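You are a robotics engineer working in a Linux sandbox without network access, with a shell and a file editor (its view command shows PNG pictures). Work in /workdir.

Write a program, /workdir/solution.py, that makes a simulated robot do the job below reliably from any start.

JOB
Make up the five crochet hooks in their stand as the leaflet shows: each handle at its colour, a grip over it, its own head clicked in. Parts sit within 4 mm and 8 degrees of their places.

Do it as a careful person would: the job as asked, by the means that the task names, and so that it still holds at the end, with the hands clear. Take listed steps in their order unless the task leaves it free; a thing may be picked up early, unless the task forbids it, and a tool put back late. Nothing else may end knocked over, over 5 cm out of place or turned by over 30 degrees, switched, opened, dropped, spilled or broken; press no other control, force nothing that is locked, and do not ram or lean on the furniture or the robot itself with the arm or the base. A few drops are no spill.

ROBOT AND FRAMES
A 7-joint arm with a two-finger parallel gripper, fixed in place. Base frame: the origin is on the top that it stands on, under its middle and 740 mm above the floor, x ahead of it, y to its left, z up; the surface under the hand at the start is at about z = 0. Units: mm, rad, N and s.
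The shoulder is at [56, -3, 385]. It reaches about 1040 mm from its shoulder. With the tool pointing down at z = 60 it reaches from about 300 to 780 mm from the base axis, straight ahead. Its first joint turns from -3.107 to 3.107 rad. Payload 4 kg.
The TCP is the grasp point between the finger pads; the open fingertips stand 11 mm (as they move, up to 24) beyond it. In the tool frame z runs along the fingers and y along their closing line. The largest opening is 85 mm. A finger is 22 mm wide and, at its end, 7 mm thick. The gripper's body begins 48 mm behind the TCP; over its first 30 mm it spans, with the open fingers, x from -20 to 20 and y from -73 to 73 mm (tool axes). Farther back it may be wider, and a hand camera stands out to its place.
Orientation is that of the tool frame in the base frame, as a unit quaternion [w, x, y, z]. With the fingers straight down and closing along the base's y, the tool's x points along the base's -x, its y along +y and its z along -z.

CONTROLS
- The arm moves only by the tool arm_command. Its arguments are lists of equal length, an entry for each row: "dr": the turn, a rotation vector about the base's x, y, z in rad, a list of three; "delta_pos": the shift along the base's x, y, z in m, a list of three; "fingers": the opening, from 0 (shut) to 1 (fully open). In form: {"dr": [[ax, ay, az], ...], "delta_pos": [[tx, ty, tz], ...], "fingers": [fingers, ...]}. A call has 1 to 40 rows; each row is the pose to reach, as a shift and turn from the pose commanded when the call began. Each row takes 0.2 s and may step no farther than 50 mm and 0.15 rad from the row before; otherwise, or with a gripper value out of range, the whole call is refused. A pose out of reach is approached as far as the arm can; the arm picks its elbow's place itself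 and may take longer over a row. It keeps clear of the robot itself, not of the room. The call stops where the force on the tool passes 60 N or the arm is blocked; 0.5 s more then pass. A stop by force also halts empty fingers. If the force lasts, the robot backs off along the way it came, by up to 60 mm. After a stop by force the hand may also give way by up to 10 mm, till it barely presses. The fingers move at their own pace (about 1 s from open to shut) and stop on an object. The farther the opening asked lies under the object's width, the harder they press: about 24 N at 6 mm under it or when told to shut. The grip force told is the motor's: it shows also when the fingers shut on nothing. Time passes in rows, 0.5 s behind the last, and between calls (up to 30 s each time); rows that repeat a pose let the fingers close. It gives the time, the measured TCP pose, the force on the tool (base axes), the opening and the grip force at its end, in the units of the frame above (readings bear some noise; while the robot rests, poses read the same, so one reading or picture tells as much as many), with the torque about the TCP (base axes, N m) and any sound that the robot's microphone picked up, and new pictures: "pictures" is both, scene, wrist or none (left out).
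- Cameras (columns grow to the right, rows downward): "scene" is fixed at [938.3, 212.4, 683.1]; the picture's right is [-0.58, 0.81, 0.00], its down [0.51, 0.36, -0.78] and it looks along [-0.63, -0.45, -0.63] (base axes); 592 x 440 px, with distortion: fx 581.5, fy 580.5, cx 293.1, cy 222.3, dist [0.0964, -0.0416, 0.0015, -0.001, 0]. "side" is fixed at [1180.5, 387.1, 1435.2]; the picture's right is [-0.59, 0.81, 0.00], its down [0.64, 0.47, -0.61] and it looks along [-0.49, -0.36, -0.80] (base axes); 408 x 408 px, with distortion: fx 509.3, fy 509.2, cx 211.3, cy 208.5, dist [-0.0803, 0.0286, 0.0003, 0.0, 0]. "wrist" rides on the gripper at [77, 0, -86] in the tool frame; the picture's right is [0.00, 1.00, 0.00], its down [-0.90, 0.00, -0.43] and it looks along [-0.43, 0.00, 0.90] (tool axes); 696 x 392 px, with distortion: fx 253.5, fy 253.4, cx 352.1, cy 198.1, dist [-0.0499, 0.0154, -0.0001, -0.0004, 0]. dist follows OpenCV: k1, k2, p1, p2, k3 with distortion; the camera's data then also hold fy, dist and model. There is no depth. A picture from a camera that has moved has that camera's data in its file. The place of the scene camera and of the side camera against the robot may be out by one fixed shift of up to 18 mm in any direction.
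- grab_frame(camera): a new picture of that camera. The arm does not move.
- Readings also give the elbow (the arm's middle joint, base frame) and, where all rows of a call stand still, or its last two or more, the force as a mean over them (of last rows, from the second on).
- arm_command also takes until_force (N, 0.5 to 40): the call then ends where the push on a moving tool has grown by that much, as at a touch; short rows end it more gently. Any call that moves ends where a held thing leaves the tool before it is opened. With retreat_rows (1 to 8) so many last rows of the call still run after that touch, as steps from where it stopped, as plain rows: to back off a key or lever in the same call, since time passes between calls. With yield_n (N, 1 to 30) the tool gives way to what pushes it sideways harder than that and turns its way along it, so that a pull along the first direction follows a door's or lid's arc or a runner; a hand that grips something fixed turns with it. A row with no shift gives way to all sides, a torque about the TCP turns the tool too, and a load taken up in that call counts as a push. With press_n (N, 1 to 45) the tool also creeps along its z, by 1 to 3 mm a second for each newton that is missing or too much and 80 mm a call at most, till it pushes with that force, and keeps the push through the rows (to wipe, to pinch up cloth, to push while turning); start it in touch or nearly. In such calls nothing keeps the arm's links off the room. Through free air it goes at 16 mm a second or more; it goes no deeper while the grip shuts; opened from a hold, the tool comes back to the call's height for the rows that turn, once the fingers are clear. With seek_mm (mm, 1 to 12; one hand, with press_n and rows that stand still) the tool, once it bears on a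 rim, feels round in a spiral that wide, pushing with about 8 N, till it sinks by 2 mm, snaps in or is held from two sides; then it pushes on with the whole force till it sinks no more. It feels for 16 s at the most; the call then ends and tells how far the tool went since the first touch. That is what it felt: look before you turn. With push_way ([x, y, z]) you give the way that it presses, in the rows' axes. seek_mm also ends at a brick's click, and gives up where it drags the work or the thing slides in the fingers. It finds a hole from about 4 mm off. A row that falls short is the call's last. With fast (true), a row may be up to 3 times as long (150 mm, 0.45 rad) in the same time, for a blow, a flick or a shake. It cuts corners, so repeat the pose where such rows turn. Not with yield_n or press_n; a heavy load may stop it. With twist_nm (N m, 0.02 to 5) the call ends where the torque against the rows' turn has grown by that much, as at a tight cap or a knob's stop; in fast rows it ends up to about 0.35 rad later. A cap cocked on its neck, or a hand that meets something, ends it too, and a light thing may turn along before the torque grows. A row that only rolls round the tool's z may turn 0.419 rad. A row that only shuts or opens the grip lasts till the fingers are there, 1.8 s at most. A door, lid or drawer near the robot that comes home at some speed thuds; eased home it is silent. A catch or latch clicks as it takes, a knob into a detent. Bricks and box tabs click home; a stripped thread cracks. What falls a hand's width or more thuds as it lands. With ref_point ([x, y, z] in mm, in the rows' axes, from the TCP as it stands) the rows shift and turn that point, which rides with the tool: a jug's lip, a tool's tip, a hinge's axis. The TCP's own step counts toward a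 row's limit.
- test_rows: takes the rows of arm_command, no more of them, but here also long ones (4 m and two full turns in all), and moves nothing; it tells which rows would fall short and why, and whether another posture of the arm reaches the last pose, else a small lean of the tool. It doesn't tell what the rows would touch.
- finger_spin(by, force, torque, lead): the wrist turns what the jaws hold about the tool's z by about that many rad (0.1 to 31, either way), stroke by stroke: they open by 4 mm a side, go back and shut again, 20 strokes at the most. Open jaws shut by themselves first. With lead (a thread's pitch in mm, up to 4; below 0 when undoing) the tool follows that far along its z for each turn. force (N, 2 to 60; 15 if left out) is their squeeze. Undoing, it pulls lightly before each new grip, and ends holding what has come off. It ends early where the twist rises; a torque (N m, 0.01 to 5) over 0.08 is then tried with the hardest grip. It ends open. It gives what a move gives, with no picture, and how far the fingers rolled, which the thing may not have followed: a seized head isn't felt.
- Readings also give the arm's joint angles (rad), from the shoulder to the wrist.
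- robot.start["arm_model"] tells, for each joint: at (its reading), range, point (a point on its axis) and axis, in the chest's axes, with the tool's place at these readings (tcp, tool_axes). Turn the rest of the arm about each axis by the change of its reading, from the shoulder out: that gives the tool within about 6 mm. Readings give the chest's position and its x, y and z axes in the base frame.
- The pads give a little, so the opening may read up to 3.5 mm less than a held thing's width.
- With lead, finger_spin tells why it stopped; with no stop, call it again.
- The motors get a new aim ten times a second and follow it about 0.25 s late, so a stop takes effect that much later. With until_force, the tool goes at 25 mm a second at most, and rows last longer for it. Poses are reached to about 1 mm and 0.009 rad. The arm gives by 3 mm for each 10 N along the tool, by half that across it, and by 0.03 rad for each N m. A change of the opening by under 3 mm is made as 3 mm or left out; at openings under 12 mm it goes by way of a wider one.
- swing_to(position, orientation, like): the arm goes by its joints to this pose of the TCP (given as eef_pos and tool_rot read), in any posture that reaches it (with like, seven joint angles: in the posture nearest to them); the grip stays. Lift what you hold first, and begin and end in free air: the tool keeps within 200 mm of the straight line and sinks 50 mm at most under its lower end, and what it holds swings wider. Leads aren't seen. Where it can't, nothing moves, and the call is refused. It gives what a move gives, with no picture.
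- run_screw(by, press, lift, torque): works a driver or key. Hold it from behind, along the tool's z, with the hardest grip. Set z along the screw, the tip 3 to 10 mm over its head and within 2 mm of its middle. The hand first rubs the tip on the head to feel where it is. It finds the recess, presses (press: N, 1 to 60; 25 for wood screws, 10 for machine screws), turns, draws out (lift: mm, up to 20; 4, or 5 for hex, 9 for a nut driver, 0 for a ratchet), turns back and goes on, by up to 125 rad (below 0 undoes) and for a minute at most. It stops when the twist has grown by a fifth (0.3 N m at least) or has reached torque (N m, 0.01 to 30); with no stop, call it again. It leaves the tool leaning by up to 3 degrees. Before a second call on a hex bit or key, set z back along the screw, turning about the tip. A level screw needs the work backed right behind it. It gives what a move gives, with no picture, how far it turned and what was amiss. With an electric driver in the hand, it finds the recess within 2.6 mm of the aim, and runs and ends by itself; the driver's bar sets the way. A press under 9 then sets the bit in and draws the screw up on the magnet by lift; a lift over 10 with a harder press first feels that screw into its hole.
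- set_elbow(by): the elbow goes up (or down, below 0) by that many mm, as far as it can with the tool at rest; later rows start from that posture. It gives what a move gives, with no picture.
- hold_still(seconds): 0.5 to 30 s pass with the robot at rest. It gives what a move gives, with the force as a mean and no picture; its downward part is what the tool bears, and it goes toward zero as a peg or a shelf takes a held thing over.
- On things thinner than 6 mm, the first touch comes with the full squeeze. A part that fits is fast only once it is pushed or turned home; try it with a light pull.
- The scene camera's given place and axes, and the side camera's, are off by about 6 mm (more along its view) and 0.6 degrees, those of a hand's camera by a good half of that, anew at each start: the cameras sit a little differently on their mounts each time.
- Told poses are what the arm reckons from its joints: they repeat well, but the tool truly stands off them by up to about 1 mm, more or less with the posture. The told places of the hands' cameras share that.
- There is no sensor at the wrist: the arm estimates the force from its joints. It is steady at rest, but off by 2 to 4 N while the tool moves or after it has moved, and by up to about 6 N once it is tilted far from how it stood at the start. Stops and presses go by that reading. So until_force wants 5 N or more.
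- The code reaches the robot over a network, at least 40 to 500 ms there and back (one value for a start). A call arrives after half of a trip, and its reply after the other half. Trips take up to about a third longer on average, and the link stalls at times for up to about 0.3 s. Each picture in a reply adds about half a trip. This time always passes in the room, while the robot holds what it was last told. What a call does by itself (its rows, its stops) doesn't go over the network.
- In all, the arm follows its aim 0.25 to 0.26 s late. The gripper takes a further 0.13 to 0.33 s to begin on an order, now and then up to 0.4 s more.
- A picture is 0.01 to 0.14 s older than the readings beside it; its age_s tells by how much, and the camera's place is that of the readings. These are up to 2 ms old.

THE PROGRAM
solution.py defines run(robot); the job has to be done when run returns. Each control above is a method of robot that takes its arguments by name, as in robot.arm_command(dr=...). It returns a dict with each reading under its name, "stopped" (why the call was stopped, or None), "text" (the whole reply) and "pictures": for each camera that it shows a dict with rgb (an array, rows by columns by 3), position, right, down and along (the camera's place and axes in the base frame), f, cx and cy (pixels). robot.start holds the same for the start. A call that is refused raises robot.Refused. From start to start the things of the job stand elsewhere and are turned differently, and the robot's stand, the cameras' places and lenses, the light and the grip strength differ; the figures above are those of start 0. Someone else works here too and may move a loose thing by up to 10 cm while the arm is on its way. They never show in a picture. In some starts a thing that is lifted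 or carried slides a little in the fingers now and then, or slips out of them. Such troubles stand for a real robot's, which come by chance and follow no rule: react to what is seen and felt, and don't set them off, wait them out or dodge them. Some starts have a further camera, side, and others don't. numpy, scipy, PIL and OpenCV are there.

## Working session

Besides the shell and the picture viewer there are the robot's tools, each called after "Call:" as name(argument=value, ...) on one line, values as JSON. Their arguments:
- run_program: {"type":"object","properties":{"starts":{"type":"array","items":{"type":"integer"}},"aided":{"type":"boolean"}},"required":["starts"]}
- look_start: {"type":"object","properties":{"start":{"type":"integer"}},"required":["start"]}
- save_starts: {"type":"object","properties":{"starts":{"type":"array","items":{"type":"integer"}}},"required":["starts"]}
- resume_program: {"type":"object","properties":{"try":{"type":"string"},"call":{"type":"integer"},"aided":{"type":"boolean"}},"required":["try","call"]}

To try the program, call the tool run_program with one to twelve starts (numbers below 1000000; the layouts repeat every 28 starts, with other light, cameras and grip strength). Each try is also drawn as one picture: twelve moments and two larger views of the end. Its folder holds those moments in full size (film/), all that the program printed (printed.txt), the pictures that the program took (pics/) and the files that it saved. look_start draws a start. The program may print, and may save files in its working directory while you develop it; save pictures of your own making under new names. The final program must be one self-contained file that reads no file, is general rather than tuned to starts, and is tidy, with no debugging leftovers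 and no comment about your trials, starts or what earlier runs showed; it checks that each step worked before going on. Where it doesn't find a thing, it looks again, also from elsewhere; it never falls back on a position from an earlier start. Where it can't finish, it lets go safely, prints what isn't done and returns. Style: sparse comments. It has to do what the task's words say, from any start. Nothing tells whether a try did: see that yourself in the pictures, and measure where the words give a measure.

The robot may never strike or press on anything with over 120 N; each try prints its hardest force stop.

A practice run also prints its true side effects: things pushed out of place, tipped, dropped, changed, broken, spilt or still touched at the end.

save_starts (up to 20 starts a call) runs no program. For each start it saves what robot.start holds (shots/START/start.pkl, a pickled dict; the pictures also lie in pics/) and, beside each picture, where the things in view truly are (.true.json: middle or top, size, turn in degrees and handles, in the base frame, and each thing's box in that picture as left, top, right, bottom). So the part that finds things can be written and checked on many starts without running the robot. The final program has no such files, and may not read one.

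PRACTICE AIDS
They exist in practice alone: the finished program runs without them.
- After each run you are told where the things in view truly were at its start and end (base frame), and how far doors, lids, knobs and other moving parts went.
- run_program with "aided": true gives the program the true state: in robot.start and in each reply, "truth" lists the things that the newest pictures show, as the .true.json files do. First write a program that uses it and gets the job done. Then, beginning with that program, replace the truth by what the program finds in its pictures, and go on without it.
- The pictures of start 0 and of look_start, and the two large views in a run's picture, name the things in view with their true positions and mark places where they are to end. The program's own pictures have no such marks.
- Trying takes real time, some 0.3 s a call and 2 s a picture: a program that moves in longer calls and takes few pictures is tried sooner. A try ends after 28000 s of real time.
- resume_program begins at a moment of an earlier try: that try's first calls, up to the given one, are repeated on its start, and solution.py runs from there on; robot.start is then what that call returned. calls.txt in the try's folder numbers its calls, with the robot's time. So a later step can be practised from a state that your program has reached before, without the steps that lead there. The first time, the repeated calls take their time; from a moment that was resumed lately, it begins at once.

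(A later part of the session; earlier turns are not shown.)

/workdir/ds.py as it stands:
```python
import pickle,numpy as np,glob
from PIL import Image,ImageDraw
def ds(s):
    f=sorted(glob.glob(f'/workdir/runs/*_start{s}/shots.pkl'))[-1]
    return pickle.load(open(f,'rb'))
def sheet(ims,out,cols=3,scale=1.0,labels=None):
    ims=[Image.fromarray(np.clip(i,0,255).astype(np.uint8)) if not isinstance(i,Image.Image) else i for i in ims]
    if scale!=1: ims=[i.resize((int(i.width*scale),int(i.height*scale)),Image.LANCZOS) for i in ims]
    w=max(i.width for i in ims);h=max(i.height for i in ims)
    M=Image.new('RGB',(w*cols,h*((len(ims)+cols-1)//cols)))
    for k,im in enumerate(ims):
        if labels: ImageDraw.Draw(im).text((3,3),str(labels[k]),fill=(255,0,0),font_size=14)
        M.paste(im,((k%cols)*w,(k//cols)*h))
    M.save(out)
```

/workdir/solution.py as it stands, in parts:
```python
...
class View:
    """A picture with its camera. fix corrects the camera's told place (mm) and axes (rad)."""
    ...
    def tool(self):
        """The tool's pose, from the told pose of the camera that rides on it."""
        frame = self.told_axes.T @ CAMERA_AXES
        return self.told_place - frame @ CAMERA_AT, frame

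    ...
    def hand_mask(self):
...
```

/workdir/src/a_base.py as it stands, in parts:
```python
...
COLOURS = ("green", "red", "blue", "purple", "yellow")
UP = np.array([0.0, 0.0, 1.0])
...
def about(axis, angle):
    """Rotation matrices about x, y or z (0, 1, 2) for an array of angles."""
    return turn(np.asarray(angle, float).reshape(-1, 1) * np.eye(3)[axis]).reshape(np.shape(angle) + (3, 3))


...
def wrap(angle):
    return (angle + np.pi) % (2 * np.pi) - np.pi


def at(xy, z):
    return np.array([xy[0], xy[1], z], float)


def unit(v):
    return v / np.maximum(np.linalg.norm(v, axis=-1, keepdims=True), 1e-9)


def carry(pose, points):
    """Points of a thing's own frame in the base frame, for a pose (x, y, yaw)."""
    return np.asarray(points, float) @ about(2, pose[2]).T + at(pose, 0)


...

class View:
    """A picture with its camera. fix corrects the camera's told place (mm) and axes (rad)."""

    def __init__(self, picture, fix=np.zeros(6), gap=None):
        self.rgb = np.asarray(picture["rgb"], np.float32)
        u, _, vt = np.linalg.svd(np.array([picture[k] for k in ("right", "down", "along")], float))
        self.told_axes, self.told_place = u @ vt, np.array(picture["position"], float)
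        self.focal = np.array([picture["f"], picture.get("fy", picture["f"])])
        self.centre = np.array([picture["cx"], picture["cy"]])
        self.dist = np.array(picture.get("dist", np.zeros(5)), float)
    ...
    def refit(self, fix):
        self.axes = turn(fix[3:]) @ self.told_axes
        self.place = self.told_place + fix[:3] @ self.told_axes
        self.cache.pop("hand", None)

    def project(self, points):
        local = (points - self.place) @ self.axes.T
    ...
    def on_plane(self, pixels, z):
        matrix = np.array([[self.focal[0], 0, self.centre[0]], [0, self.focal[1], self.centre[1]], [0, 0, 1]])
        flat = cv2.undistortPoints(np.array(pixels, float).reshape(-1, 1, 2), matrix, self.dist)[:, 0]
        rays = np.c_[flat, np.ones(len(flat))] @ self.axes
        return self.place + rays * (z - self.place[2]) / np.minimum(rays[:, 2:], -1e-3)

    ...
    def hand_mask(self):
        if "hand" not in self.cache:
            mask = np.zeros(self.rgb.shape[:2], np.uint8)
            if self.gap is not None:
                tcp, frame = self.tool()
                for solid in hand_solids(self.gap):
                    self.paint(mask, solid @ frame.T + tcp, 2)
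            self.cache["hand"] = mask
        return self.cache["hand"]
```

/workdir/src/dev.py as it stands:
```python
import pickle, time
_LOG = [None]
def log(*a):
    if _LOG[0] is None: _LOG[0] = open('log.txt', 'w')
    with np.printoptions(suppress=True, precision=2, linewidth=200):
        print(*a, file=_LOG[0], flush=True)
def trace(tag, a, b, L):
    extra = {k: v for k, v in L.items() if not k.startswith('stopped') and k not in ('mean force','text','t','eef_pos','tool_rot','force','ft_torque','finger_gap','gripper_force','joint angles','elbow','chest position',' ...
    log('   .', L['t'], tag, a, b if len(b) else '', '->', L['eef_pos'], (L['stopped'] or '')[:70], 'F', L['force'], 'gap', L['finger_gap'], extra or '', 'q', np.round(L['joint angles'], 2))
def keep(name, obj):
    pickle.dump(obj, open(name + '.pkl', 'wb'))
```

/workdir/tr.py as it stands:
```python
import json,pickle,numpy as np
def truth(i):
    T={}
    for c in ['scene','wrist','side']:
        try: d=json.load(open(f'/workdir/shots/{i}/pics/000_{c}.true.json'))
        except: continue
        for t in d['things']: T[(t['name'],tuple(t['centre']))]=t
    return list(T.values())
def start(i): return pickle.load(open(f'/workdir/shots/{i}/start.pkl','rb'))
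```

View /workdir/v/a.png

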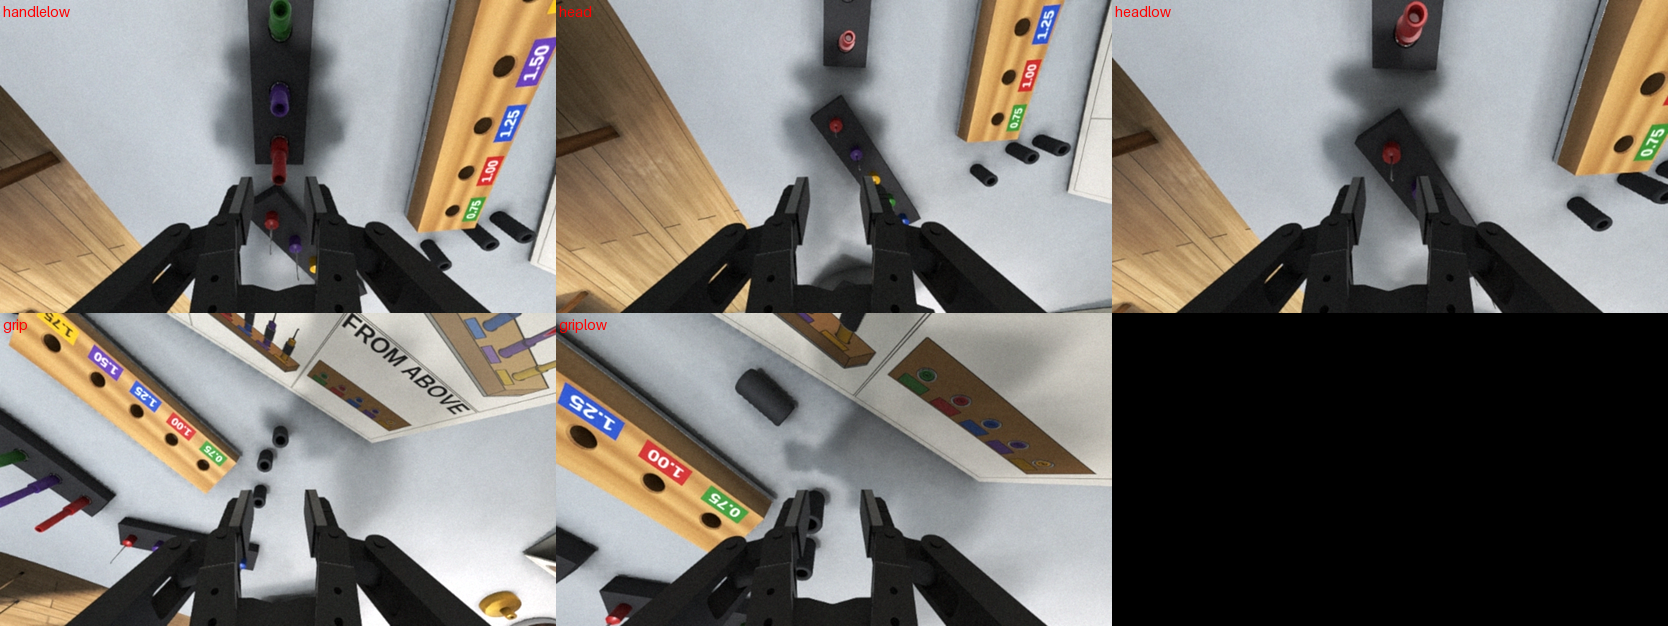

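```bash
cd /workdir
cat > mk.py <<'E'
"""import the concatenated sources as a module"""
import glob,types,sys
def source(dev=True):
    files=sorted(glob.glob('/workdir/src/[a-z]_*.py'))
    parts=[open(f).read() for f in files]
    if dev: parts.insert(1,'\n\n'+open('/workdir/src/dev.py').read())
    s=''.join(parts)
    if not dev: s=''.join(l for l in s.splitlines(True) if not l.rstrip().endswith('# DEV'))
    return s
def load():
    open('/workdir/_all.py','w').write(source())
    import importlib; importlib.invalidate_caches()
    return importlib.import_module('_all')
if __name__=='__main__':
    s=source(dev='final' not in sys.argv)
    for a in sys.argv[1:]:
        if a.endswith('.py'): s+='\n\n'+open(a).read()
    open('/workdir/solution.py','w').write(s)
E
cat > t1.py <<'E'
import mk; M=mk.load(); from _all import *
from ds import *
np.set_printoptions(suppress=True,precision=2,linewidth=200)
S=(0,3,6,10,13,19,20,21,22,23,14,8)
for s in S:
    d=ds(s); sh=d['shots'][0]; v=View(sh['pic'],gap=sh['gap'])
    tcp,fr=v.tool()
    print(s,'tool err',(tcp-sh['tcp']).round(1),'f',v.focal,v.centre,v.dist[:2],'median',np.median(v.rgb[v.hand_mask()==0],0), 'age',sh['pic'].get('age_s'))
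print(sh['pic'].keys())
E
python3 t1.py
```

```text
0 tool err [-0.4  0.   0. ] f [253.5 253.4] [352.1 198.1] [-0.05  0.02] median [191. 198. 198.] age 0.05
3 tool err [ 0.1 -0.1 -0.2] f [253.5 253.4] [352.1 198.1] [-0.05  0.02] median [163. 162. 154.] age 0.051
6 tool err [ 0.  -0.2  0.1] f [253.5 253.4] [352.1 198.1] [-0.05  0.02] median [156. 149. 138.] age 0.034
10 tool err [-0.1  0.   0.1] f [253.5 253.4] [352.1 198.1] [-0.05  0.02] median [222. 222. 202.] age 0.03
13 tool err [ 0.2 -0.2  0.1] f [253.5 253.4] [352.1 198.1] [-0.05  0.02] median [179. 183. 180.] age 0.017
19 tool err [-0.3 -0.4 -0.2] f [253.5 253.4] [352.1 198.1] [-0.05  0.02] median [177. 177. 173.] age 0.077
20 tool err [0.4 0.2 0.4] f [253.5 253.4] [352.1 198.1] [-0.05  0.02] median [238. 226. 212.] age 0.028
21 tool err [-0.1  0.2  0. ] f [253.5 253.4] [352.1 198.1] [-0.05  0.02] median [183. 190. 187.] age 0.023
22 tool err [0.4 0.1 0. ] f [253.5 253.4] [352.1 198.1] [-0.05  0.02] median [135. 137. 126.] age 0.049
23 tool err [-0.2 -0.2  0. ] f [253.5 253.4] [352.1 198.1] [-0.05  0.02] median [156. 154. 129.] age 0.02
14 tool err [ 0.2  0.1 -0. ] f [253.5 253.4] [352.1 198.1] [-0.05  0.02] median [206. 209. 215.] age 0.038
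8 tool err [-0.2 -0.  -0.1] f [253.5 253.4] [352.1 198.1] [-0.05  0.02] median [176. 175. 170.] age 0.034
dict_keys(['position', 'right', 'down', 'along', 'f', 'cx', 'cy', 'fy', 'dist', 'model', 'age_s', 'rgb'])
```

```bash
cd /workdir && cat > t2.py <<'E'
import mk; M=mk.load(); from _all import *
from ds import *
np.set_printoptions(suppress=True,precision=2,linewidth=200)
S=(0,3,6,10,13,19,20,21,22,23,14,8)
def white(v):
    px=v.rgb[v.hand_mask()==0]; sat=1-px.min(1)/(px.max(1)+1)
    g=px[(sat<0.22)&(px.min(1)>70)&(px.max(1)<250)]
    w=np.median(g/g.mean(1,keepdims=True),0); return w,np.median(g.mean(1))
def hsv(px):
    r,g,b=px.T; return np.degrees(np.arctan2(np.sqrt(3)*(g-b),2*r-g-b)),(px.max(1)-px.min(1))/(px.max(1)+8),px.max(1)
out={}
for s in S:
    d=ds(s); ws=[]
    for sh in d['shots']:
        v=View(sh['pic'],gap=sh['gap']); w,lev=white(v); ws.append(np.r_[w,lev])
        img=cv2.GaussianBlur(v.rgb,(0,0),0.7)/w
        for t in d['truth']:
            n=t['name']; c=np.array(t['centre'])
            regs=[]
            if 'handle' in n: regs=[(n,[at(c,z) for z in np.arange(35,90,3)])]
            if 'head' in n: regs=[(n,[at(c,z) for z in np.arange(28,42,2)])]
            if 'grip' in n: regs=[(n,[at(c,z) for z in np.arange(12,30,2)])]
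            if 'stand' in n:
                pose=(c[0],c[1],np.radians(t['yaw']))
                regs=[('wood',carry(pose,[(u,v_,34) for u in range(-120,121,10) for v_ in (18,24)]))]
                for k,col in enumerate(COLOURS): regs.append((col+' label',carry(pose,[(u+52*(k-2),v_,34) for u in range(-12,13,3) for v_ in (-20,-24,-28)])))
            for name,P in regs:
                uv=np.round(v.project(np.array(P))).astype(int); ok=(uv[:,0]>=0)&(uv[:,0]<696)&(uv[:,1]>=0)&(uv[:,1]<392); uv=uv[ok]
                uv=uv[v.hand_mask()[uv[:,1],uv[:,0]]==0]
                if len(uv):
                    h,sa,va=hsv(img[uv[:,1],uv[:,0]]); out.setdefault(name,[]).append(np.c_[h,sa,va,va/lev,np.full(len(h),s)])
    ws=np.array(ws); print(s,ws.mean(0),ws.std(0))
for n in sorted(out):
    a=np.concatenate(out[n]); b=a[a[:,1]>0.3] if 'grip' not in n else a
    h=b[:,0]; m=np.median(h) if 'red' in n else np.median(h%360); h=(h-m+180)%360-180+m
    print(f'{n:20s}',len(a),len(b),'hue',np.percentile(h,[5,25,50,75,95]).round(0),'sat',np.percentile(b[:,1],[5,25,50,75,95]),'val',np.percentile(b[:,2],[5,25,50,75,95]).round(0),'rel',np.percentile(b[:,3],[5,50,75,95]))
E
python3 t2.py
```

```text
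0 [  0.97   1.01   1.02 194.36] [ 0.    0.    0.   11.07]
3 [  1.01   1.02   0.97 164.81] [ 0.    0.    0.   17.71]
6 [  1.04   1.01   0.96 148.9 ] [0.   0.   0.   9.39]
10 [  1.01   1.     0.99 208.52] [ 0.    0.    0.   11.63]
13 [  0.98   1.01   1.01 176.62] [ 0.    0.    0.   18.86]
19 [  1.01   1.01   0.99 177.45] [ 0.    0.    0.   10.09]
20 [  1.05   1.     0.94 209.05] [ 0.    0.    0.   10.02]
21 [  0.97   1.     1.03 195.69] [0.   0.   0.   9.44]
22 [  1.     1.02   0.98 140.  ] [ 0.    0.    0.   11.31]
23 [  1.03   1.02   0.96 164.05] [0.   0.   0.   7.98]
14 [  0.98   1.     1.02 210.83] [0.   0.   0.   9.35]
8 [  1.     1.     0.99 176.86] [ 0.    0.    0.   12.64]
blue hook handle     1338 1295 hue [223. 224. 225. 226. 228.] sat [0.51 0.62 0.65 0.69 0.74] val [ 57.  81. 100. 124. 168.] rel [0.35 0.55 0.64 0.83]
blue hook head       624 567 hue [222. 225. 226. 228. 229.] sat [0.42 0.51 0.6  0.67 0.73] val [ 36.  75. 112. 155. 205.] rel [0.22 0.62 0.84 1.09]
blue label           3984 2741 hue [222. 225. 226. 227. 232.] sat [0.32 0.4  0.5  0.61 0.69] val [103. 139. 172. 209. 245.] rel [0.58 0.99 1.11 1.3 ]
green hook handle    1681 1603 hue [108. 112. 113. 115. 117.] sat [0.36 0.48 0.51 0.55 0.6 ] val [ 41.  58.  71.  85. 116.] rel [0.25 0.39 0.44 0.6 ]
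green hook head      752 659 hue [109. 112. 113. 114. 116.] sat [0.33 0.41 0.47 0.53 0.62] val [ 28.  62.  93. 126. 172.] rel [0.17 0.51 0.71 0.93]
green label          3565 2204 hue [ 51. 103. 111. 113. 116.] sat [0.31 0.38 0.45 0.52 0.58] val [ 92. 130. 159. 186. 225.] rel [0.52 0.88 0.98 1.12]
handle strip         102 89 hue [113. 115. 115. 117. 119.] sat [0.39 0.46 0.5  0.53 0.58] val [ 75.  84.  95. 118. 139.] rel [0.35 0.45 0.55 0.67]
purple hook handle   1658 1627 hue [261. 264. 265. 267. 271.] sat [0.41 0.48 0.51 0.54 0.61] val [ 37.  59.  73.  91. 128.] rel [0.21 0.41 0.48 0.66]
purple hook head     822 748 hue [262. 263. 264. 266. 270.] sat [0.35 0.42 0.49 0.54 0.59] val [ 37.  73. 119. 152. 200.] rel [0.23 0.66 0.86 1.02]
purple label         3882 2054 hue [260. 263. 266. 269. 287.] sat [0.31 0.37 0.44 0.51 0.57] val [ 90. 125. 151. 183. 224.] rel [0.54 0.88 0.98 1.13]
red hook handle      1902 1821 hue [-1. -0.  0.  1.  2.] sat [0.49 0.64 0.67 0.71 0.76] val [ 49.  73.  93. 118. 168.] rel [0.3  0.51 0.64 0.88]
red hook head        790 765 hue [-1.  0.  1.  1.  2.] sat [0.46 0.57 0.64 0.71 0.78] val [ 62.  94. 147. 190. 235.] rel [0.35 0.82 1.09 1.24]
red label            3853 3037 hue [-0.  1.  2.  4. 17.] sat [0.32 0.39 0.53 0.66 0.74] val [135. 178. 207. 231. 249.] rel [0.73 1.13 1.22 1.39]
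rubber grip          4672 4672 hue [116. 211. 233. 266. 375.] sat [0.01 0.02 0.03 0.05 0.08] val [10. 22. 29. 38. 60.] rel [0.05 0.16 0.2  0.3 ]
wood                 6973 6807 hue [27. 30. 33. 35. 47.] sat [0.4  0.49 0.52 0.54 0.58] val [109. 158. 196. 233. 252.] rel [0.62 1.12 1.2  1.3 ]
yellow hook handle   1455 1434 hue [37. 38. 39. 41. 44.] sat [0.62 0.76 0.8  0.82 0.88] val [ 74. 112. 138. 166. 212.] rel [0.48 0.76 0.88 1.06]
yellow hook head     767 733 hue [37. 40. 42. 44. 52.] sat [0.52 0.65 0.73 0.79 0.86] val [ 61. 118. 176. 219. 251.] rel [0.36 0.95 1.25 1.4 ]
yellow label         3515 3499 hue [38. 41. 44. 47. 56.] sat [0.6  0.72 0.76 0.79 0.84] val [102. 149. 190. 226. 252.] rel [0.58 1.05 1.22 1.38]
```

```bash
cd /workdir && python3 - <<'E'
from ds import *
import tr
for s in (0,3,6,10,13,19,20,21,22,23,14,8):
    for t in ds(s)['truth']:
        if 'strip' in t['name'] or not any(k in t['name'] for k in ('stand','handle','head','grip')): print(s,t)
d=ds(0)
from PIL import Image
ims=[]
for k,box in ((7,(160,120,420,240)),(9,(220,20,400,240)),(11,(200,30,400,260)),(13,(20,150,400,320))):
    im=Image.fromarray(d['shots'][k]['pic']['rgb']).crop(box); ims.append(im.resize((im.width*3,im.height*3),Image.BICUBIC))
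M=Image.new('RGB',(1750,1210)); M.paste(ims[0],(0,0)); M.paste(ims[1],(1150,0)); M.paste(ims[2],(1150,520)); M.paste(ims[3],(0,400)); M.save('v/a.png')
E
ls runs/007_start0/pics runs/005_start0/pics | tr '\n' ' '
```

```text
10 {'name': 'hook set leaflet', 'centre': [473.0, 455.0, 133.0], 'size': [420.0, 193.0, 265.0], 'yaw': -85.0, 'tilt': 0, 'foot_top_z': [0.0, 265.0]}
10 {'name': 'handle strip', 'centre': [124.0, 594.0, 11.0], 'size': [250.0, 52.0, 22.0], 'yaw': -93.0, 'tilt': 0, 'foot_top_z': [0.0, 22.0]}
runs/005_start0/pics: 000_scene.json 000_scene.png 000_side.json 000_side.png 000_wrist.json 000_wrist.png 001_wrist.json 001_wrist.png 002_wrist.json 002_wrist.png 003_wrist.json 003_wrist.png 007_wrist.json 007_wrist.png 008_wrist.json 008_wrist.png 009_wrist.json 009_wrist.png 010_wrist.json 010_wrist.png 012_scene.json 012_scene.png 012_wrist.json 012_wrist.png 013_wrist.json 013_wrist.png 014_wrist.json 014_wrist.png 015_wrist.json 015_wrist.png 016_scene.json 016_scene.png 016_wrist.json 016_wrist.png 017_wrist.json 017_wrist.png 018_wrist.json 018_wrist.png 022_wrist.json 022_wrist.png 023_wrist.json 023_wrist.png 024_wrist.json 024_wrist.png 026_scene.json 026_scene.png 026_wrist.json 026_wrist.png 028_wrist.json 028_wrist.png 029_wrist.json 029_wrist.png 030_scene.json 030_scene.png 030_wrist.json 030_wrist.png  runs/007_start0/pics: 000_scene.json 000_scene.png 000_side.json 000_side.png 000_wrist.json 000_wrist.png 003_wrist.json 003_wrist.png 006_wrist.json 006_wrist.png 008_wrist.json 008_wrist.png 010_wrist.json 010_wrist.png 014_wrist.json 014_wrist.png 018_wrist.json 018_wrist.png 021_wrist.json 021_wrist.png 025_wrist.json 025_wrist.png 026_wrist.json 026_wrist.png 027_wrist.json 027_wrist.png 029_wrist.json 029_wrist.png 031_wrist.json 031_wrist.png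 033_wrist.json 033_wrist.png 037_wrist.json 037_wrist.png 038_wrist.json 038_wrist.png 039_wrist.json 039_wrist.png 041_wrist.json 041_wrist.png 042_wrist.json 042_wrist.png 043_wrist.json 043_wrist.png 046_wrist.json 046_wrist.png 047_wrist.json 047_wrist.png 048_scene.json 048_scene.png 048_wrist.json 048_wrist.png 049_wrist.json 049_wrist.png 050_wrist.json 050_wrist.png 051_wrist.json 051_wrist.png 053_wrist.json 053_wrist.png 054_wrist.json 054_wrist.png 055_wrist.json 055_wrist.png 057_wrist.json 057_wrist.png 058_scene.json 058_scene.png 058_wrist.json 058_wrist.png 
```

View /workdir/v/a.png

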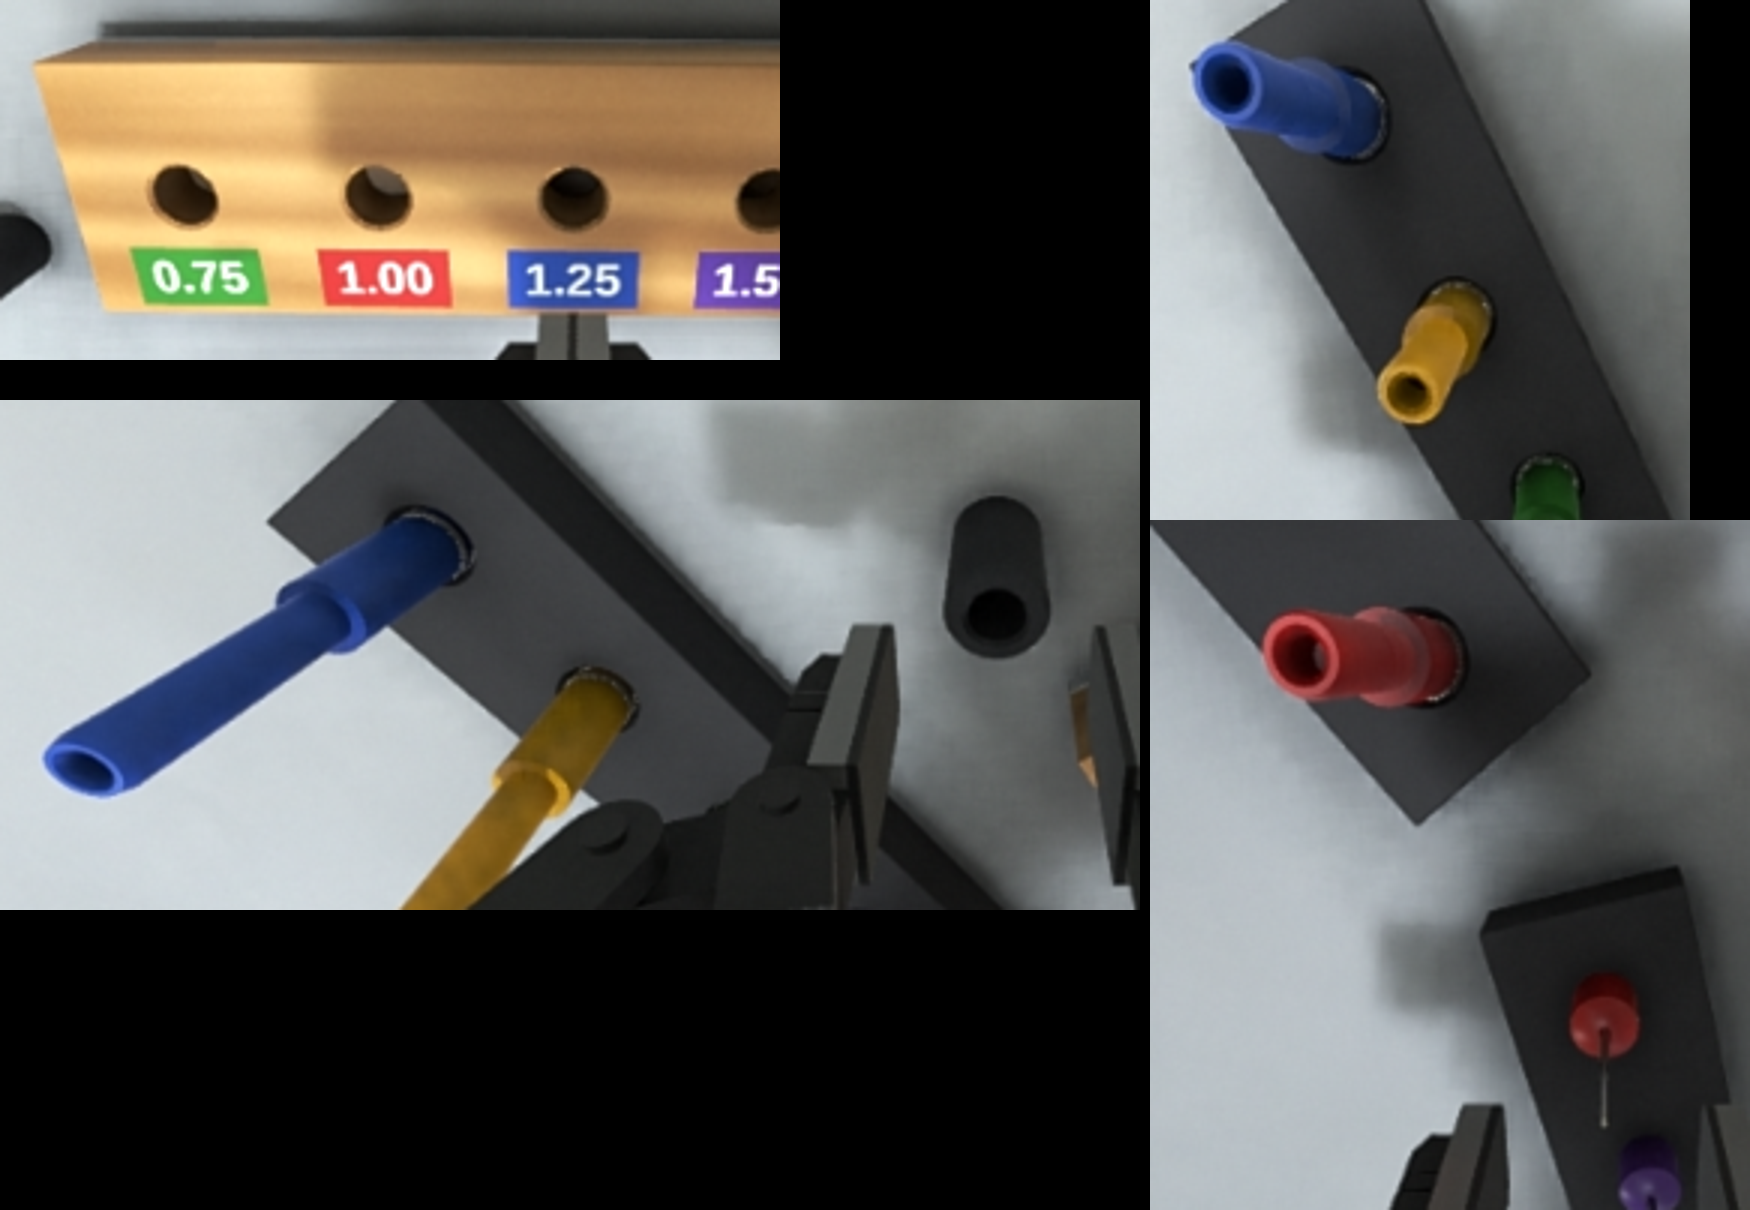

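```bash
cd /workdir && python3 - <<'E'
import re
s=open('src/a_base.py').read()
s=s.replace('''def carry(pose, points):
    """Points of a thing's own frame in the base frame, for a pose (x, y, yaw)."""
    return np.asarray(points, float) @ about(2, pose[2]).T + at(pose, 0)
''','''def ramp(value, low, high):
    return np.clip((value - low) / (high - low), 0, 1)


def grid(*axes):
    return np.stack(np.meshgrid(*axes, indexing="ij"), -1).reshape(-1, len(axes))


def span(half, step):
    return np.arange(-round(half / step), round(half / step) + 1) * float(step)


def carry(pose, points):
    """Points of a thing's own frame in the base frame, for a pose (x, y, yaw) or an array of them."""
    pose = np.asarray(pose, float)
    return np.asarray(points, float) @ about(2, -pose[..., 2]) + (pose * (1, 1, 0))[..., None, :]
''')
s=s.replace('''class View:
''','''HUES = dict(green=113, red=0, blue=225, purple=265, yellow=43, wood=33)


def sample(image, pixels, outside=0.0):
    flat = np.asarray(pixels, np.float32).reshape(-1, 2)
    padded = np.resize(flat, (len(flat) // 1024 + 1, 1024, 2)) if len(flat) else np.zeros((1, 1, 2), np.float32)
    values = cv2.remap(image, padded, None, cv2.INTER_LINEAR, borderValue=(outside,) * 3)
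    return values.reshape((-1,) + image.shape[2:])[:len(flat)].reshape(pixels.shape[:-1] + image.shape[2:])


class View:
''')
s=s.replace('''        self.cache.pop("hand", None)
''','''        self.cache.pop("hand", None)
        return self
''')
s=s.replace('''mask = np.zeros(self.rgb.shape[:2], np.uint8)''','''mask = np.zeros(self.rgb.shape[:2], np.float32)''')
s=s.rstrip('\n')+'''

    def colours(self):
        """Hue, saturation and brightness, all against the grey of the top."""
        if "hsv" not in self.cache:
            rgb = cv2.GaussianBlur(self.rgb, (0, 0), 0.6)
            some = rgb[::4, ::4].reshape(-1, 3)
            grey = some[(some.min(1) > np.maximum(70, 0.78 * some.max(1))) & (some.max(1) < 252)]
            grey = np.vstack([grey, np.full(3, 180, np.float32)])
            r, g, b = cv2.split(rgb / np.median(grey / grey.mean(1, keepdims=True), 0))
            high, low = np.maximum(np.maximum(r, g), b), np.minimum(np.minimum(r, g), b)
            hue = np.degrees(np.arctan2(1.732 * (g - b), 2 * r - g - b))
            self.cache["hsv"] = hue, (high - low) / (high + 10), (high + 4) / np.median(grey)
        return self.cache["hsv"]

    def tint(self, name):
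        """How well each pixel fits a colour, from 0 to 1."""
        if name not in self.cache:
            hue, saturation, brightness = self.colours()
            if name == "black":
                fit = ramp(np.log(brightness), np.log(0.52), np.log(0.24)) * ramp(saturation, 0.38, 0.22)
            elif name == "deep":
                fit = ramp(np.log(brightness), np.log(0.6), np.log(0.06))
            else:
                fit = ramp(abs((hue - HUES[name] + 180) % 360 - 180), 24, 12)
                fit *= ramp(saturation, *((0.52, 0.68) if name == "yellow" else (0.14, 0.36)))
                if name == "wood":
                    fit *= ramp(saturation, 0.72, 0.6)
            self.cache[name] = fit.astype(np.float32)
        return self.cache[name]
'''
open('src/a_base.py','w').write(s)
E
cat > src/b_see.py <<'E'


# ---------------------------------------------------------------- fitting outlines to edges
# An outline is an array of marks. Each mark is a point, a point a hair farther along, and one a hair outside.

HAIR = 0.1


def marks(points, along, outward):
    points = np.asarray(points, float)
    return np.stack([points, points + HAIR * np.asarray(along), points + HAIR * np.asarray(outward)], 1)


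def facing(pixels):
    """The outward normals of marks that are given as pixels."""
    normals = unit(pixels[:, 1] - pixels[:, 0])[:, ::-1] * (1, -1)
    return normals * np.sign(np.sum(normals * (pixels[:, 2] - pixels[:, 0]), 1, keepdims=True))


def snap(view, pixels, tint, hidden, reach):
    """For each mark the nearby edge where the tint ends: its pixel, the normal, and a weight from 0 to 1."""
    normals, steps = facing(pixels), span(reach + 2, 0.5)
    line = pixels[:, :1] + normals[:, None] * steps[:, None]
    rgb, inside = sample(view.rgb, line), sample(tint, line)
    change = np.linalg.norm(rgb[:, 6:-2] - rgb[:, 2:-6], axis=2) + np.linalg.norm(rgb[:, 5:-3] - rgb[:, 3:-5], axis=2)
    gate = ramp(inside[:, :-8] - inside[:, 8:], 0.05, 0.35)
    gate *= sample(hidden, line[:, 2:-6], 1.0) + sample(hidden, line[:, 6:-2], 1.0) == 0
    peak = np.zeros_like(change)
    peak[:, 1:-1] = (change[:, 1:-1] >= change[:, :-2]) & (change[:, 1:-1] >= change[:, 2:])
    worth = np.sqrt(change) * gate * peak * np.exp(-0.5 * (steps[4:-4] / (0.8 * reach)) ** 2)
    rows, best = np.arange(len(line)), worth[:, 1:-1].argmax(1) + 1
    before, top, after = (change[rows, best + k] for k in (-1, 0, 1))
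    offset = steps[4:-4][best] + 0.25 * (after - before) / np.maximum(2 * top - before - after, 1e-3)
    weight = (gate * peak)[rows, best] * ramp(top, 12, 70)
    return pixels[:, 0] + normals * np.clip(offset, -reach, reach)[:, None], normals, weight


def settle(sights, guess, spread, reaches, home=None):
    """Moves the unknowns until outlines lie on edges; gives them, and the share of open marks that found one.

    sights(unknowns) lists (view, outline, tint, hidden, draw), where draw(unknowns, points) gives pixels.
    """
    x, spread = np.array(guess, float), np.array(spread, float)
    home = x.copy() if home is None else home
    for reach in reaches:
        matches, count = [], 0
        for view, outline, tint, hidden, draw in sights(x):
            if len(outline):
                pixels = draw(x, outline)
                edge, normals, weight = snap(view, pixels, tint, hidden, reach)
                count += np.sum(sample(hidden, pixels[:, 0], 1.0) == 0)
                matches.append([draw] + [a[weight > 0] for a in (outline[:, 0], edge, normals, weight)])
        weights = np.concatenate([m[4] for m in matches] + [np.zeros(0)])
        if not len(weights):
            return x, 0.0

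        def errors(x):
            return np.concatenate([np.sum((draw(x, points) - edge) * normals, 1)
                                   for draw, points, edge, normals, _ in matches])

        error = errors(x)
        slopes = np.stack([errors(x + nudge) - error for nudge in np.diag(0.01 * spread)], 1) * 100
        step = np.zeros(len(x))
        for _ in range(6):
            trust = weights / (1 + ((error + slopes @ step) / (0.3 * reach)) ** 2)
            step = -np.linalg.solve(slopes.T * trust @ slopes + np.eye(len(x)),
                                    slopes.T @ (trust * error) + (x - home) / spread)
        x = x + step * spread
    return x, np.sum((abs(errors(x)) < 0.9) * np.minimum(3 * weights, 1)) / max(count, 10)


# ---------------------------------------------------------------- the stand

STAND, PITCH, HOLE_FLOOR = np.array([135.0, 36.0, 34.0]), 52.0, 12.0
HOLES = np.array([(PITCH * k, 0, STAND[2]) for k in range(-2, 3)])
LABELS, LABEL = HOLES - (0, 24.5, 0), np.array([17.0, 9.5])


def rectangle(middle, half, step, sides=((1, 0), (-1, 0), (0, 1), (0, -1))):
    outline = [np.zeros((0, 3, 3))]
    for out in np.array([(u, v, 0) for u, v in sides], float):
        along, size = np.cross(UP, out), at(half, 0)
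        shares = span(abs(along) @ size - 0.5 * step - 1, step)[:, None]
        outline.append(marks(middle + out * size + shares * along, along, out))
    return np.concatenate(outline)


def stand_score(view, poses, hidden):
    """How much the picture looks like the stand at each pose, from about 0 to 1."""
    def mean(name, points):
        pixels = view.project(carry(poses, points))
        shown = 1 - sample(hidden, pixels, 1.0)
        return (np.sum(sample(view.tint(name), pixels) * shown, -1) + 0.2) / (shown.sum(-1) + 1)

    rim = np.r_[grid([-12, -4, 4, 12], [-7, 7], [0]), grid([-14, 14], [0], [0])]
    labels = np.array([mean(colour, rim + label) for colour, label in zip(COLOURS, LABELS)])
    wood = np.r_[grid(span(130, 26), [14, 28], [STAND[2]]), grid(span(130, 52), [-24.5], [STAND[2]]) + (26, 0, 0)]
    return labels.mean(0) * (0.4 + 0.6 * mean("wood", wood[abs(wood[:, 0]) < 131]))


def find_stand(view, hidden, guesses=()):
    """The stand's likeliest pose in one picture, and its score."""
    spots = []
    for k, colour in enumerate(COLOURS[:4]):
        mask = cv2.morphologyEx(np.uint8(view.tint(colour) * (1 - hidden) > 0.4), cv2.MORPH_CLOSE, np.ones((3, 3)))
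        _, _, stats, middles = cv2.connectedComponentsWithStats(mask)
        for blob in np.argsort(-stats[1:, 4])[:25] + 1:
            spots.append((k, view.on_plane(middles[blob], STAND[2])[0]))
    poses = list(guesses)
    for (i, a), (j, b) in itertools.combinations(spots, 2):
        if i < j and abs(np.linalg.norm(b - a) / (PITCH * (j - i)) - 1) < 0.25:
            yaw = np.arctan2(b[1] - a[1], b[0] - a[0])
            poses.append(at((a + b) / 2 - about(2, yaw) @ (LABELS[i] + LABELS[j]) / 2, yaw))
    if not poses:
        return None, 0.0
    poses = np.array(poses)
    for size in (4, 2, 1):
        poses = poses[np.argsort(-stand_score(view, poses, hidden))[:4]]
        poses = (poses[:, None] + grid(span(2, 1), span(2, 1), span(0.02, 0.01)) * size).reshape(-1, 3)
    scores = stand_score(view, poses, hidden)
    return poses[scores.argmax()], scores.max()


def stand_sights(view, pose, hidden, draw):
    eye = (view.place - at(pose, 0)) @ about(2, pose[2])
    sides = [s for s in ((1, 0), (-1, 0), (0, 1), (0, -1)) if eye[:2] @ s < STAND[:2] @ np.abs(s)]
    labels = np.concatenate([rectangle(label, LABEL, 3) for label in LABELS[:4]])
    wood = view.tint("wood")
    return [(view, rectangle(STAND * UP, STAND, 5, sides), wood, hidden, draw), (view, labels, 1 - wood, hidden, draw)]


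def fit_stand(view, pose, hidden, reaches=(4, 3, 2)):
    def draw(x, points):
        return view.project(points @ about(2, x[2]).T + at(x, 0))

    return settle(lambda x: stand_sights(view, x, hidden, draw), pose, (5, 5, 0.05), reaches)


def calibrate(views, pose):
    """The hand camera's error on its mount, and the stand's pose, from pictures of the stand from several sides."""
    def drawer(view):
        return lambda x, points: view.refit(x[3:]).project(points @ about(2, x[2]).T + at(x, 0))

    def sights(x):
        return [s for v in views for s in stand_sights(v.refit(x[3:]), x[:3], v.hand_mask(), drawer(v))]

    spread = np.array([20, 20, 0.1] + [4] * 3 + [0.008] * 3)
    home = np.r_[pose, np.zeros(6)]
    seen = []
    for view in views:
        rough, score = find_stand(view.refit(np.zeros(6)), view.hand_mask(), [pose])
        if score > 0.3:
            seen.append((drawer(view), view.project(carry(rough, LABELS[1:4]))))

    def errors(x):
        return np.concatenate([(draw(x, LABELS[1:4]) - pixels).ravel() for draw, pixels in seen] + [(x - home) / spread])

    x = least_squares(errors, home, x_scale=spread, loss="soft_l1").x
    x, share = settle(sights, x, spread, (5, 4, 3, 2, 2), home)
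    for view in views:
        view.refit(x[3:])
    return x[3:], x[:3], share
E
cat > t3.py <<'E'
import mk; M=mk.load(); from _all import *
from ds import *
import tr,time
np.set_printoptions(suppress=True,precision=2,linewidth=200)
for i in range(28):
    st=[t for t in tr.truth(i) if 'stand' in t['name']][0]; tp=np.r_[st['centre'][:2],np.radians(st['yaw'])]
    out=[]
    for n,p in tr.start(i)['pictures'].items():
        v=View(p,gap=85 if n=='wrist' else None); t0=time.time(); pose,sc=find_stand(v,v.hand_mask())
        out.append(f"{n} {sc:.2f} "+('-' if pose is None else f"d{np.hypot(*(pose-tp)[:2]):.0f} a{np.degrees(wrap(pose[2]-tp[2])):.0f}"))
    print(i,' | '.join(out),round(time.time()-t0,2))
E
python3 t3.py
```

```text
0 scene 0.72 d5 a1 | wrist 0.75 d3 a-0 | side 0.50 d19 a-3 0.07
1 scene 0.78 d8 a-1 | wrist 0.13 d290 a153 | side 0.60 d5 a2 0.07
2 scene 0.74 d18 a0 | wrist 0.10 d346 a-166 | side 0.41 d27 a2 0.07
3 scene 0.71 d7 a1 | wrist 0.52 d7 a1 | side 0.47 d11 a3 0.07
4 scene 0.71 d23 a0 | wrist 0.70 d5 a1 | side 0.77 d6 a0 0.08
5 scene 0.64 d6 a2 | wrist 0.74 d3 a1 | side 0.36 d0 a3 0.09
6 scene 0.67 d12 a2 | wrist 0.57 d11 a3 | side 0.46 d9 a3 0.09
7 scene 0.79 d13 a0 | wrist 0.87 d5 a-0 | side 0.44 d16 a-0 0.08
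8 scene 0.72 d13 a2 | wrist 0.73 d2 a1 | side 0.49 d10 a3 0.05
9 scene 0.63 d13 a2 | wrist 0.72 d3 a1 | side 0.39 d13 a3 0.05
10 scene 0.65 d19 a1 | wrist 0.61 d9 a2 | side 0.35 d17 a3 0.05
11 scene 0.73 d5 a1 | wrist 0.22 d797 a-165 | side 0.55 d18 a1 0.05
12 scene 0.71 d10 a-0 | wrist 0.51 d3 a0 | side 0.43 d13 a2 0.05
13 scene 0.61 d21 a1 | wrist 0.67 d2 a-1 | side 0.57 d10 a1 0.05
14 scene 0.70 d8 a1 | wrist 0.55 d9 a-0 | side 0.64 d15 a2 0.06
15 scene 0.76 d18 a1 | wrist 0.12 d281 a-20 | side 0.49 d27 a3 0.05
16 scene 0.72 d8 a2 | wrist 0.80 d5 a1 | side 0.40 d12 a3 0.06
17 scene 0.66 d5 a1 | wrist 0.51 d1 a-0 | side 0.45 d14 a-0 0.05
18 scene 0.74 d17 a0 | wrist 0.52 d10 a1 | side 0.42 d7 a2 0.05
19 scene 0.71 d23 a-0 | wrist 0.75 d3 a1 | side 0.44 d13 a2 0.08
20 scene 0.78 d11 a0 | wrist 0.30 d2 a2 | side 0.38 d17 a3 0.05
21 scene 0.62 d18 a2 | wrist 0.87 d4 a0 | side 0.35 d15 a1 0.05
22 scene 0.62 d17 a2 | wrist 0.14 d773 a-113 | side 0.55 d8 a2 0.08
23 scene 0.69 d13 a1 | wrist 0.77 d2 a0 | side 0.42 d8 a-5 0.05
24 scene 0.71 d16 a1 | wrist 0.40 d0 a-1 | side 0.14 d77 a-105 0.05
25 scene 0.69 d6 a-0 | wrist 0.82 d2 a-1 | side 0.57 d7 a2 0.05
26 scene 0.74 d15 a1 | wrist 0.45 d6 a-1 | side 0.47 d29 a2 0.06
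27 scene 0.75 d19 a-0 | wrist 0.59 d6 a1 | side 0.51 d6 a1 0.05
```

```bash
cd /workdir && cat > t4.py <<'E'
import mk; M=mk.load(); from _all import *
from ds import *
import tr,time
np.set_printoptions(suppress=True,precision=2,linewidth=200)
S=(0,3,6,10,13,19,20,21,22,23,14,8)
for s in S:
    d=ds(s); st=[t for t in d['truth'] if 'stand' in t['name']][0]; tp=np.r_[st['centre'][:2],np.radians(st['yaw'])]
    views=[View(sh['pic'],gap=sh['gap']) for sh in d['shots'] if sh['tag'] in('survey','calib')]
    t0=time.time(); fix,pose,share=calibrate(views,tp); t1=time.time()-t0
    # residual dims
    res={}; per=[]
    for v in views:
        p2,sh2=fit_stand(v,pose,v.hand_mask()); per.append(p2[:2]-pose[:2])
        draw=lambda x,P:v.project(P@about(2,x[2]).T+at(x,0))
        ring=np.array([(np.cos(a),np.sin(a),0) for a in np.linspace(0,2*np.pi,16,endpoint=False)])
        holes=np.concatenate([marks(h+9*ring,np.cross(UP,ring),ring) for h in HOLES])
        for k,(vv,o,tint,hid,_) in enumerate(stand_sights(v,p2,v.hand_mask(),draw)+[(v,holes,v.tint('deep'),v.hand_mask(),0)]):
            if not len(o) or v.place[2]>320: continue
            px=draw(p2,o); e,n,w=snap(v,px,tint,hid,3)
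            P=(v.on_plane(e,34)-at(p2,0))@about(2,p2[2]); out=(o[:,2]-o[:,0])/HAIR; dd=np.sum((P-o[:,0])*out,1)
            for a,b,ww in zip(out,dd,w):
                if ww>0.3: res.setdefault((k,)+(tuple(np.round(a[:2]).astype(int)) if k<2 else ()),[]).append(b)
    print(s,'fix',fix[:3],np.degrees(fix[3:]),'pose err',(pose-tp)*(1,1,57.3),'share %.2f %.1fs'%(share,t1),'per-view sd',np.std(per,0))
    print('    ',' '.join('%s:%.2f'%(','.join(map(str,k)),np.median(res[k])) for k in sorted(res)))
E
python3 t4.py
```

```text
0 fix [ 0.85 -0.47 -3.16] [0.34 0.07 0.08] pose err [-0.34  0.16 -0.08] share 0.81 1.9s per-view sd [0.16 0.06]
     0,-1,0:0.21 0,0,-1:-0.04 0,0,1:-0.29 0,1,0:0.11 1,-1,0:1.41 1,0,-1:-0.91 1,0,1:-0.27 1,1,0:0.57 2:-0.31
3 fix [ 0.22 -1.46  1.45] [-0.01 -0.05 -0.09] pose err [-0.54 -0.23 -0.23] share 0.72 0.9s per-view sd [0.34 0.19]
     0,-1,0:0.15 0,0,-1:-0.22 0,0,1:-0.16 0,1,0:0.23 1,-1,0:0.99 1,0,-1:-1.04 1,0,1:-0.32 1,1,0:0.69 2:-0.46
6 fix [ 3.09 -0.69  2.3 ] [ 0.02 -0.07 -0.48] pose err [ 1.85 -1.42  0.29] share 0.84 1.0s per-view sd [0.2  0.27]
     0,-1,0:0.15 0,0,-1:-0.02 0,0,1:-0.32 0,1,0:0.24 1,-1,0:1.26 1,0,-1:-0.71 1,0,1:-0.34 1,1,0:0.69 2:-0.41
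10 fix [ 1.08  3.21 -4.36] [ 0.48 -0.04  0.15] pose err [0.56 0.31 0.37] share 0.75 1.0s per-view sd [0.21 0.2 ]
     0,-1,0:0.27 0,0,-1:-0.03 0,0,1:-0.19 0,1,0:0.09 1,-1,0:1.47 1,0,-1:-0.80 1,0,1:-0.28 1,1,0:0.55 2:-0.51
13 fix [-1.1  -1.41  0.19] [-0.03  0.13  0.26] pose err [ 0.56 -0.35 -0.37] share 0.73 1.0s per-view sd [0.18 0.25]
     0,-1,0:0.06 0,0,-1:-0.23 0,0,1:-0.13 0,1,0:0.13 1,-1,0:1.06 1,0,-1:-1.10 1,0,1:-0.31 1,1,0:0.61 2:-0.49
19 fix [-0.4   1.69 -0.6 ] [ 0.11  0.08 -0.31] pose err [-0.39 -0.15 -0.01] share 0.84 1.0s per-view sd [0.35 0.21]
     0,-1,0:0.24 0,0,-1:-0.10 0,0,1:-0.27 0,1,0:0.17 1,-1,0:1.04 1,0,-1:-0.82 1,0,1:-0.29 1,1,0:0.97 2:-0.38
20 fix [-0.3  -0.91 -3.93] [ 0.29  0.02 -0.  ] pose err [ 0.21  0.3  -0.09] share 0.58 0.9s per-view sd [0.21 0.25]
     0,-1,0:-0.01 0,0,-1:-0.26 0,0,1:-0.15 0,1,0:0.03 1,-1,0:0.97 1,0,-1:-1.21 1,0,1:-0.32 1,1,0:0.57 2:-0.62
21 fix [ 2.26  1.82 -3.52] [ 0.22 -0.02 -0.35] pose err [ 0.34 -0.84 -0.12] share 0.72 1.1s per-view sd [0.32 0.21]
     0,-1,0:0.41 0,0,-1:-0.10 0,0,1:-0.20 0,1,0:0.22 1,-1,0:1.17 1,0,-1:-0.98 1,0,1:-0.17 1,1,0:0.60 2:-0.37
22 fix [ 3.44 -2.75  6.54] [0.39 0.31 0.2 ] pose err [-0.47 -0.44 -0.02] share 0.81 1.1s per-view sd [0.18 0.16]
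     0,-1,0:0.16 0,0,-1:-0.08 0,0,1:-0.16 0,1,0:0.26 1,-1,0:1.00 1,0,-1:-0.93 1,0,1:-0.31 1,1,0:0.83 2:-0.41
23 fix [ 2.84 -1.46  1.43] [-0.08  0.16  0.23] pose err [ 0.53 -0.22 -0.56] share 0.80 1.1s per-view sd [0.12 0.06]
     0,-1,0:0.24 0,0,-1:-0.08 0,0,1:-0.20 0,1,0:0.14 1,-1,0:1.27 1,0,-1:-0.83 1,0,1:-0.32 1,1,0:0.67 2:-0.30
14 fix [ 1.27 -1.26  5.37] [-0.08 -0.28 -0.02] pose err [ 0.27  0.27 -0.06] share 0.75 1.2s per-view sd [0.26 0.09]
     0,-1,0:0.12 0,0,-1:-0.19 0,0,1:-0.22 0,1,0:0.11 1,-1,0:0.86 1,0,-1:-0.97 1,0,1:-0.33 1,1,0:0.93 2:-0.44
8 fix [ 2.32 -3.84 -8.58] [ 0.51 -0.12  0.1 ] pose err [ 0.2  -0.4   0.36] share 0.75 1.2s per-view sd [0.28 0.19]
     0,-1,0:0.23 0,0,-1:-0.02 0,0,1:-0.30 0,1,0:0.04 1,-1,0:1.22 1,0,-1:-0.73 1,0,1:-0.19 1,1,0:0.84 2:-0.38
```

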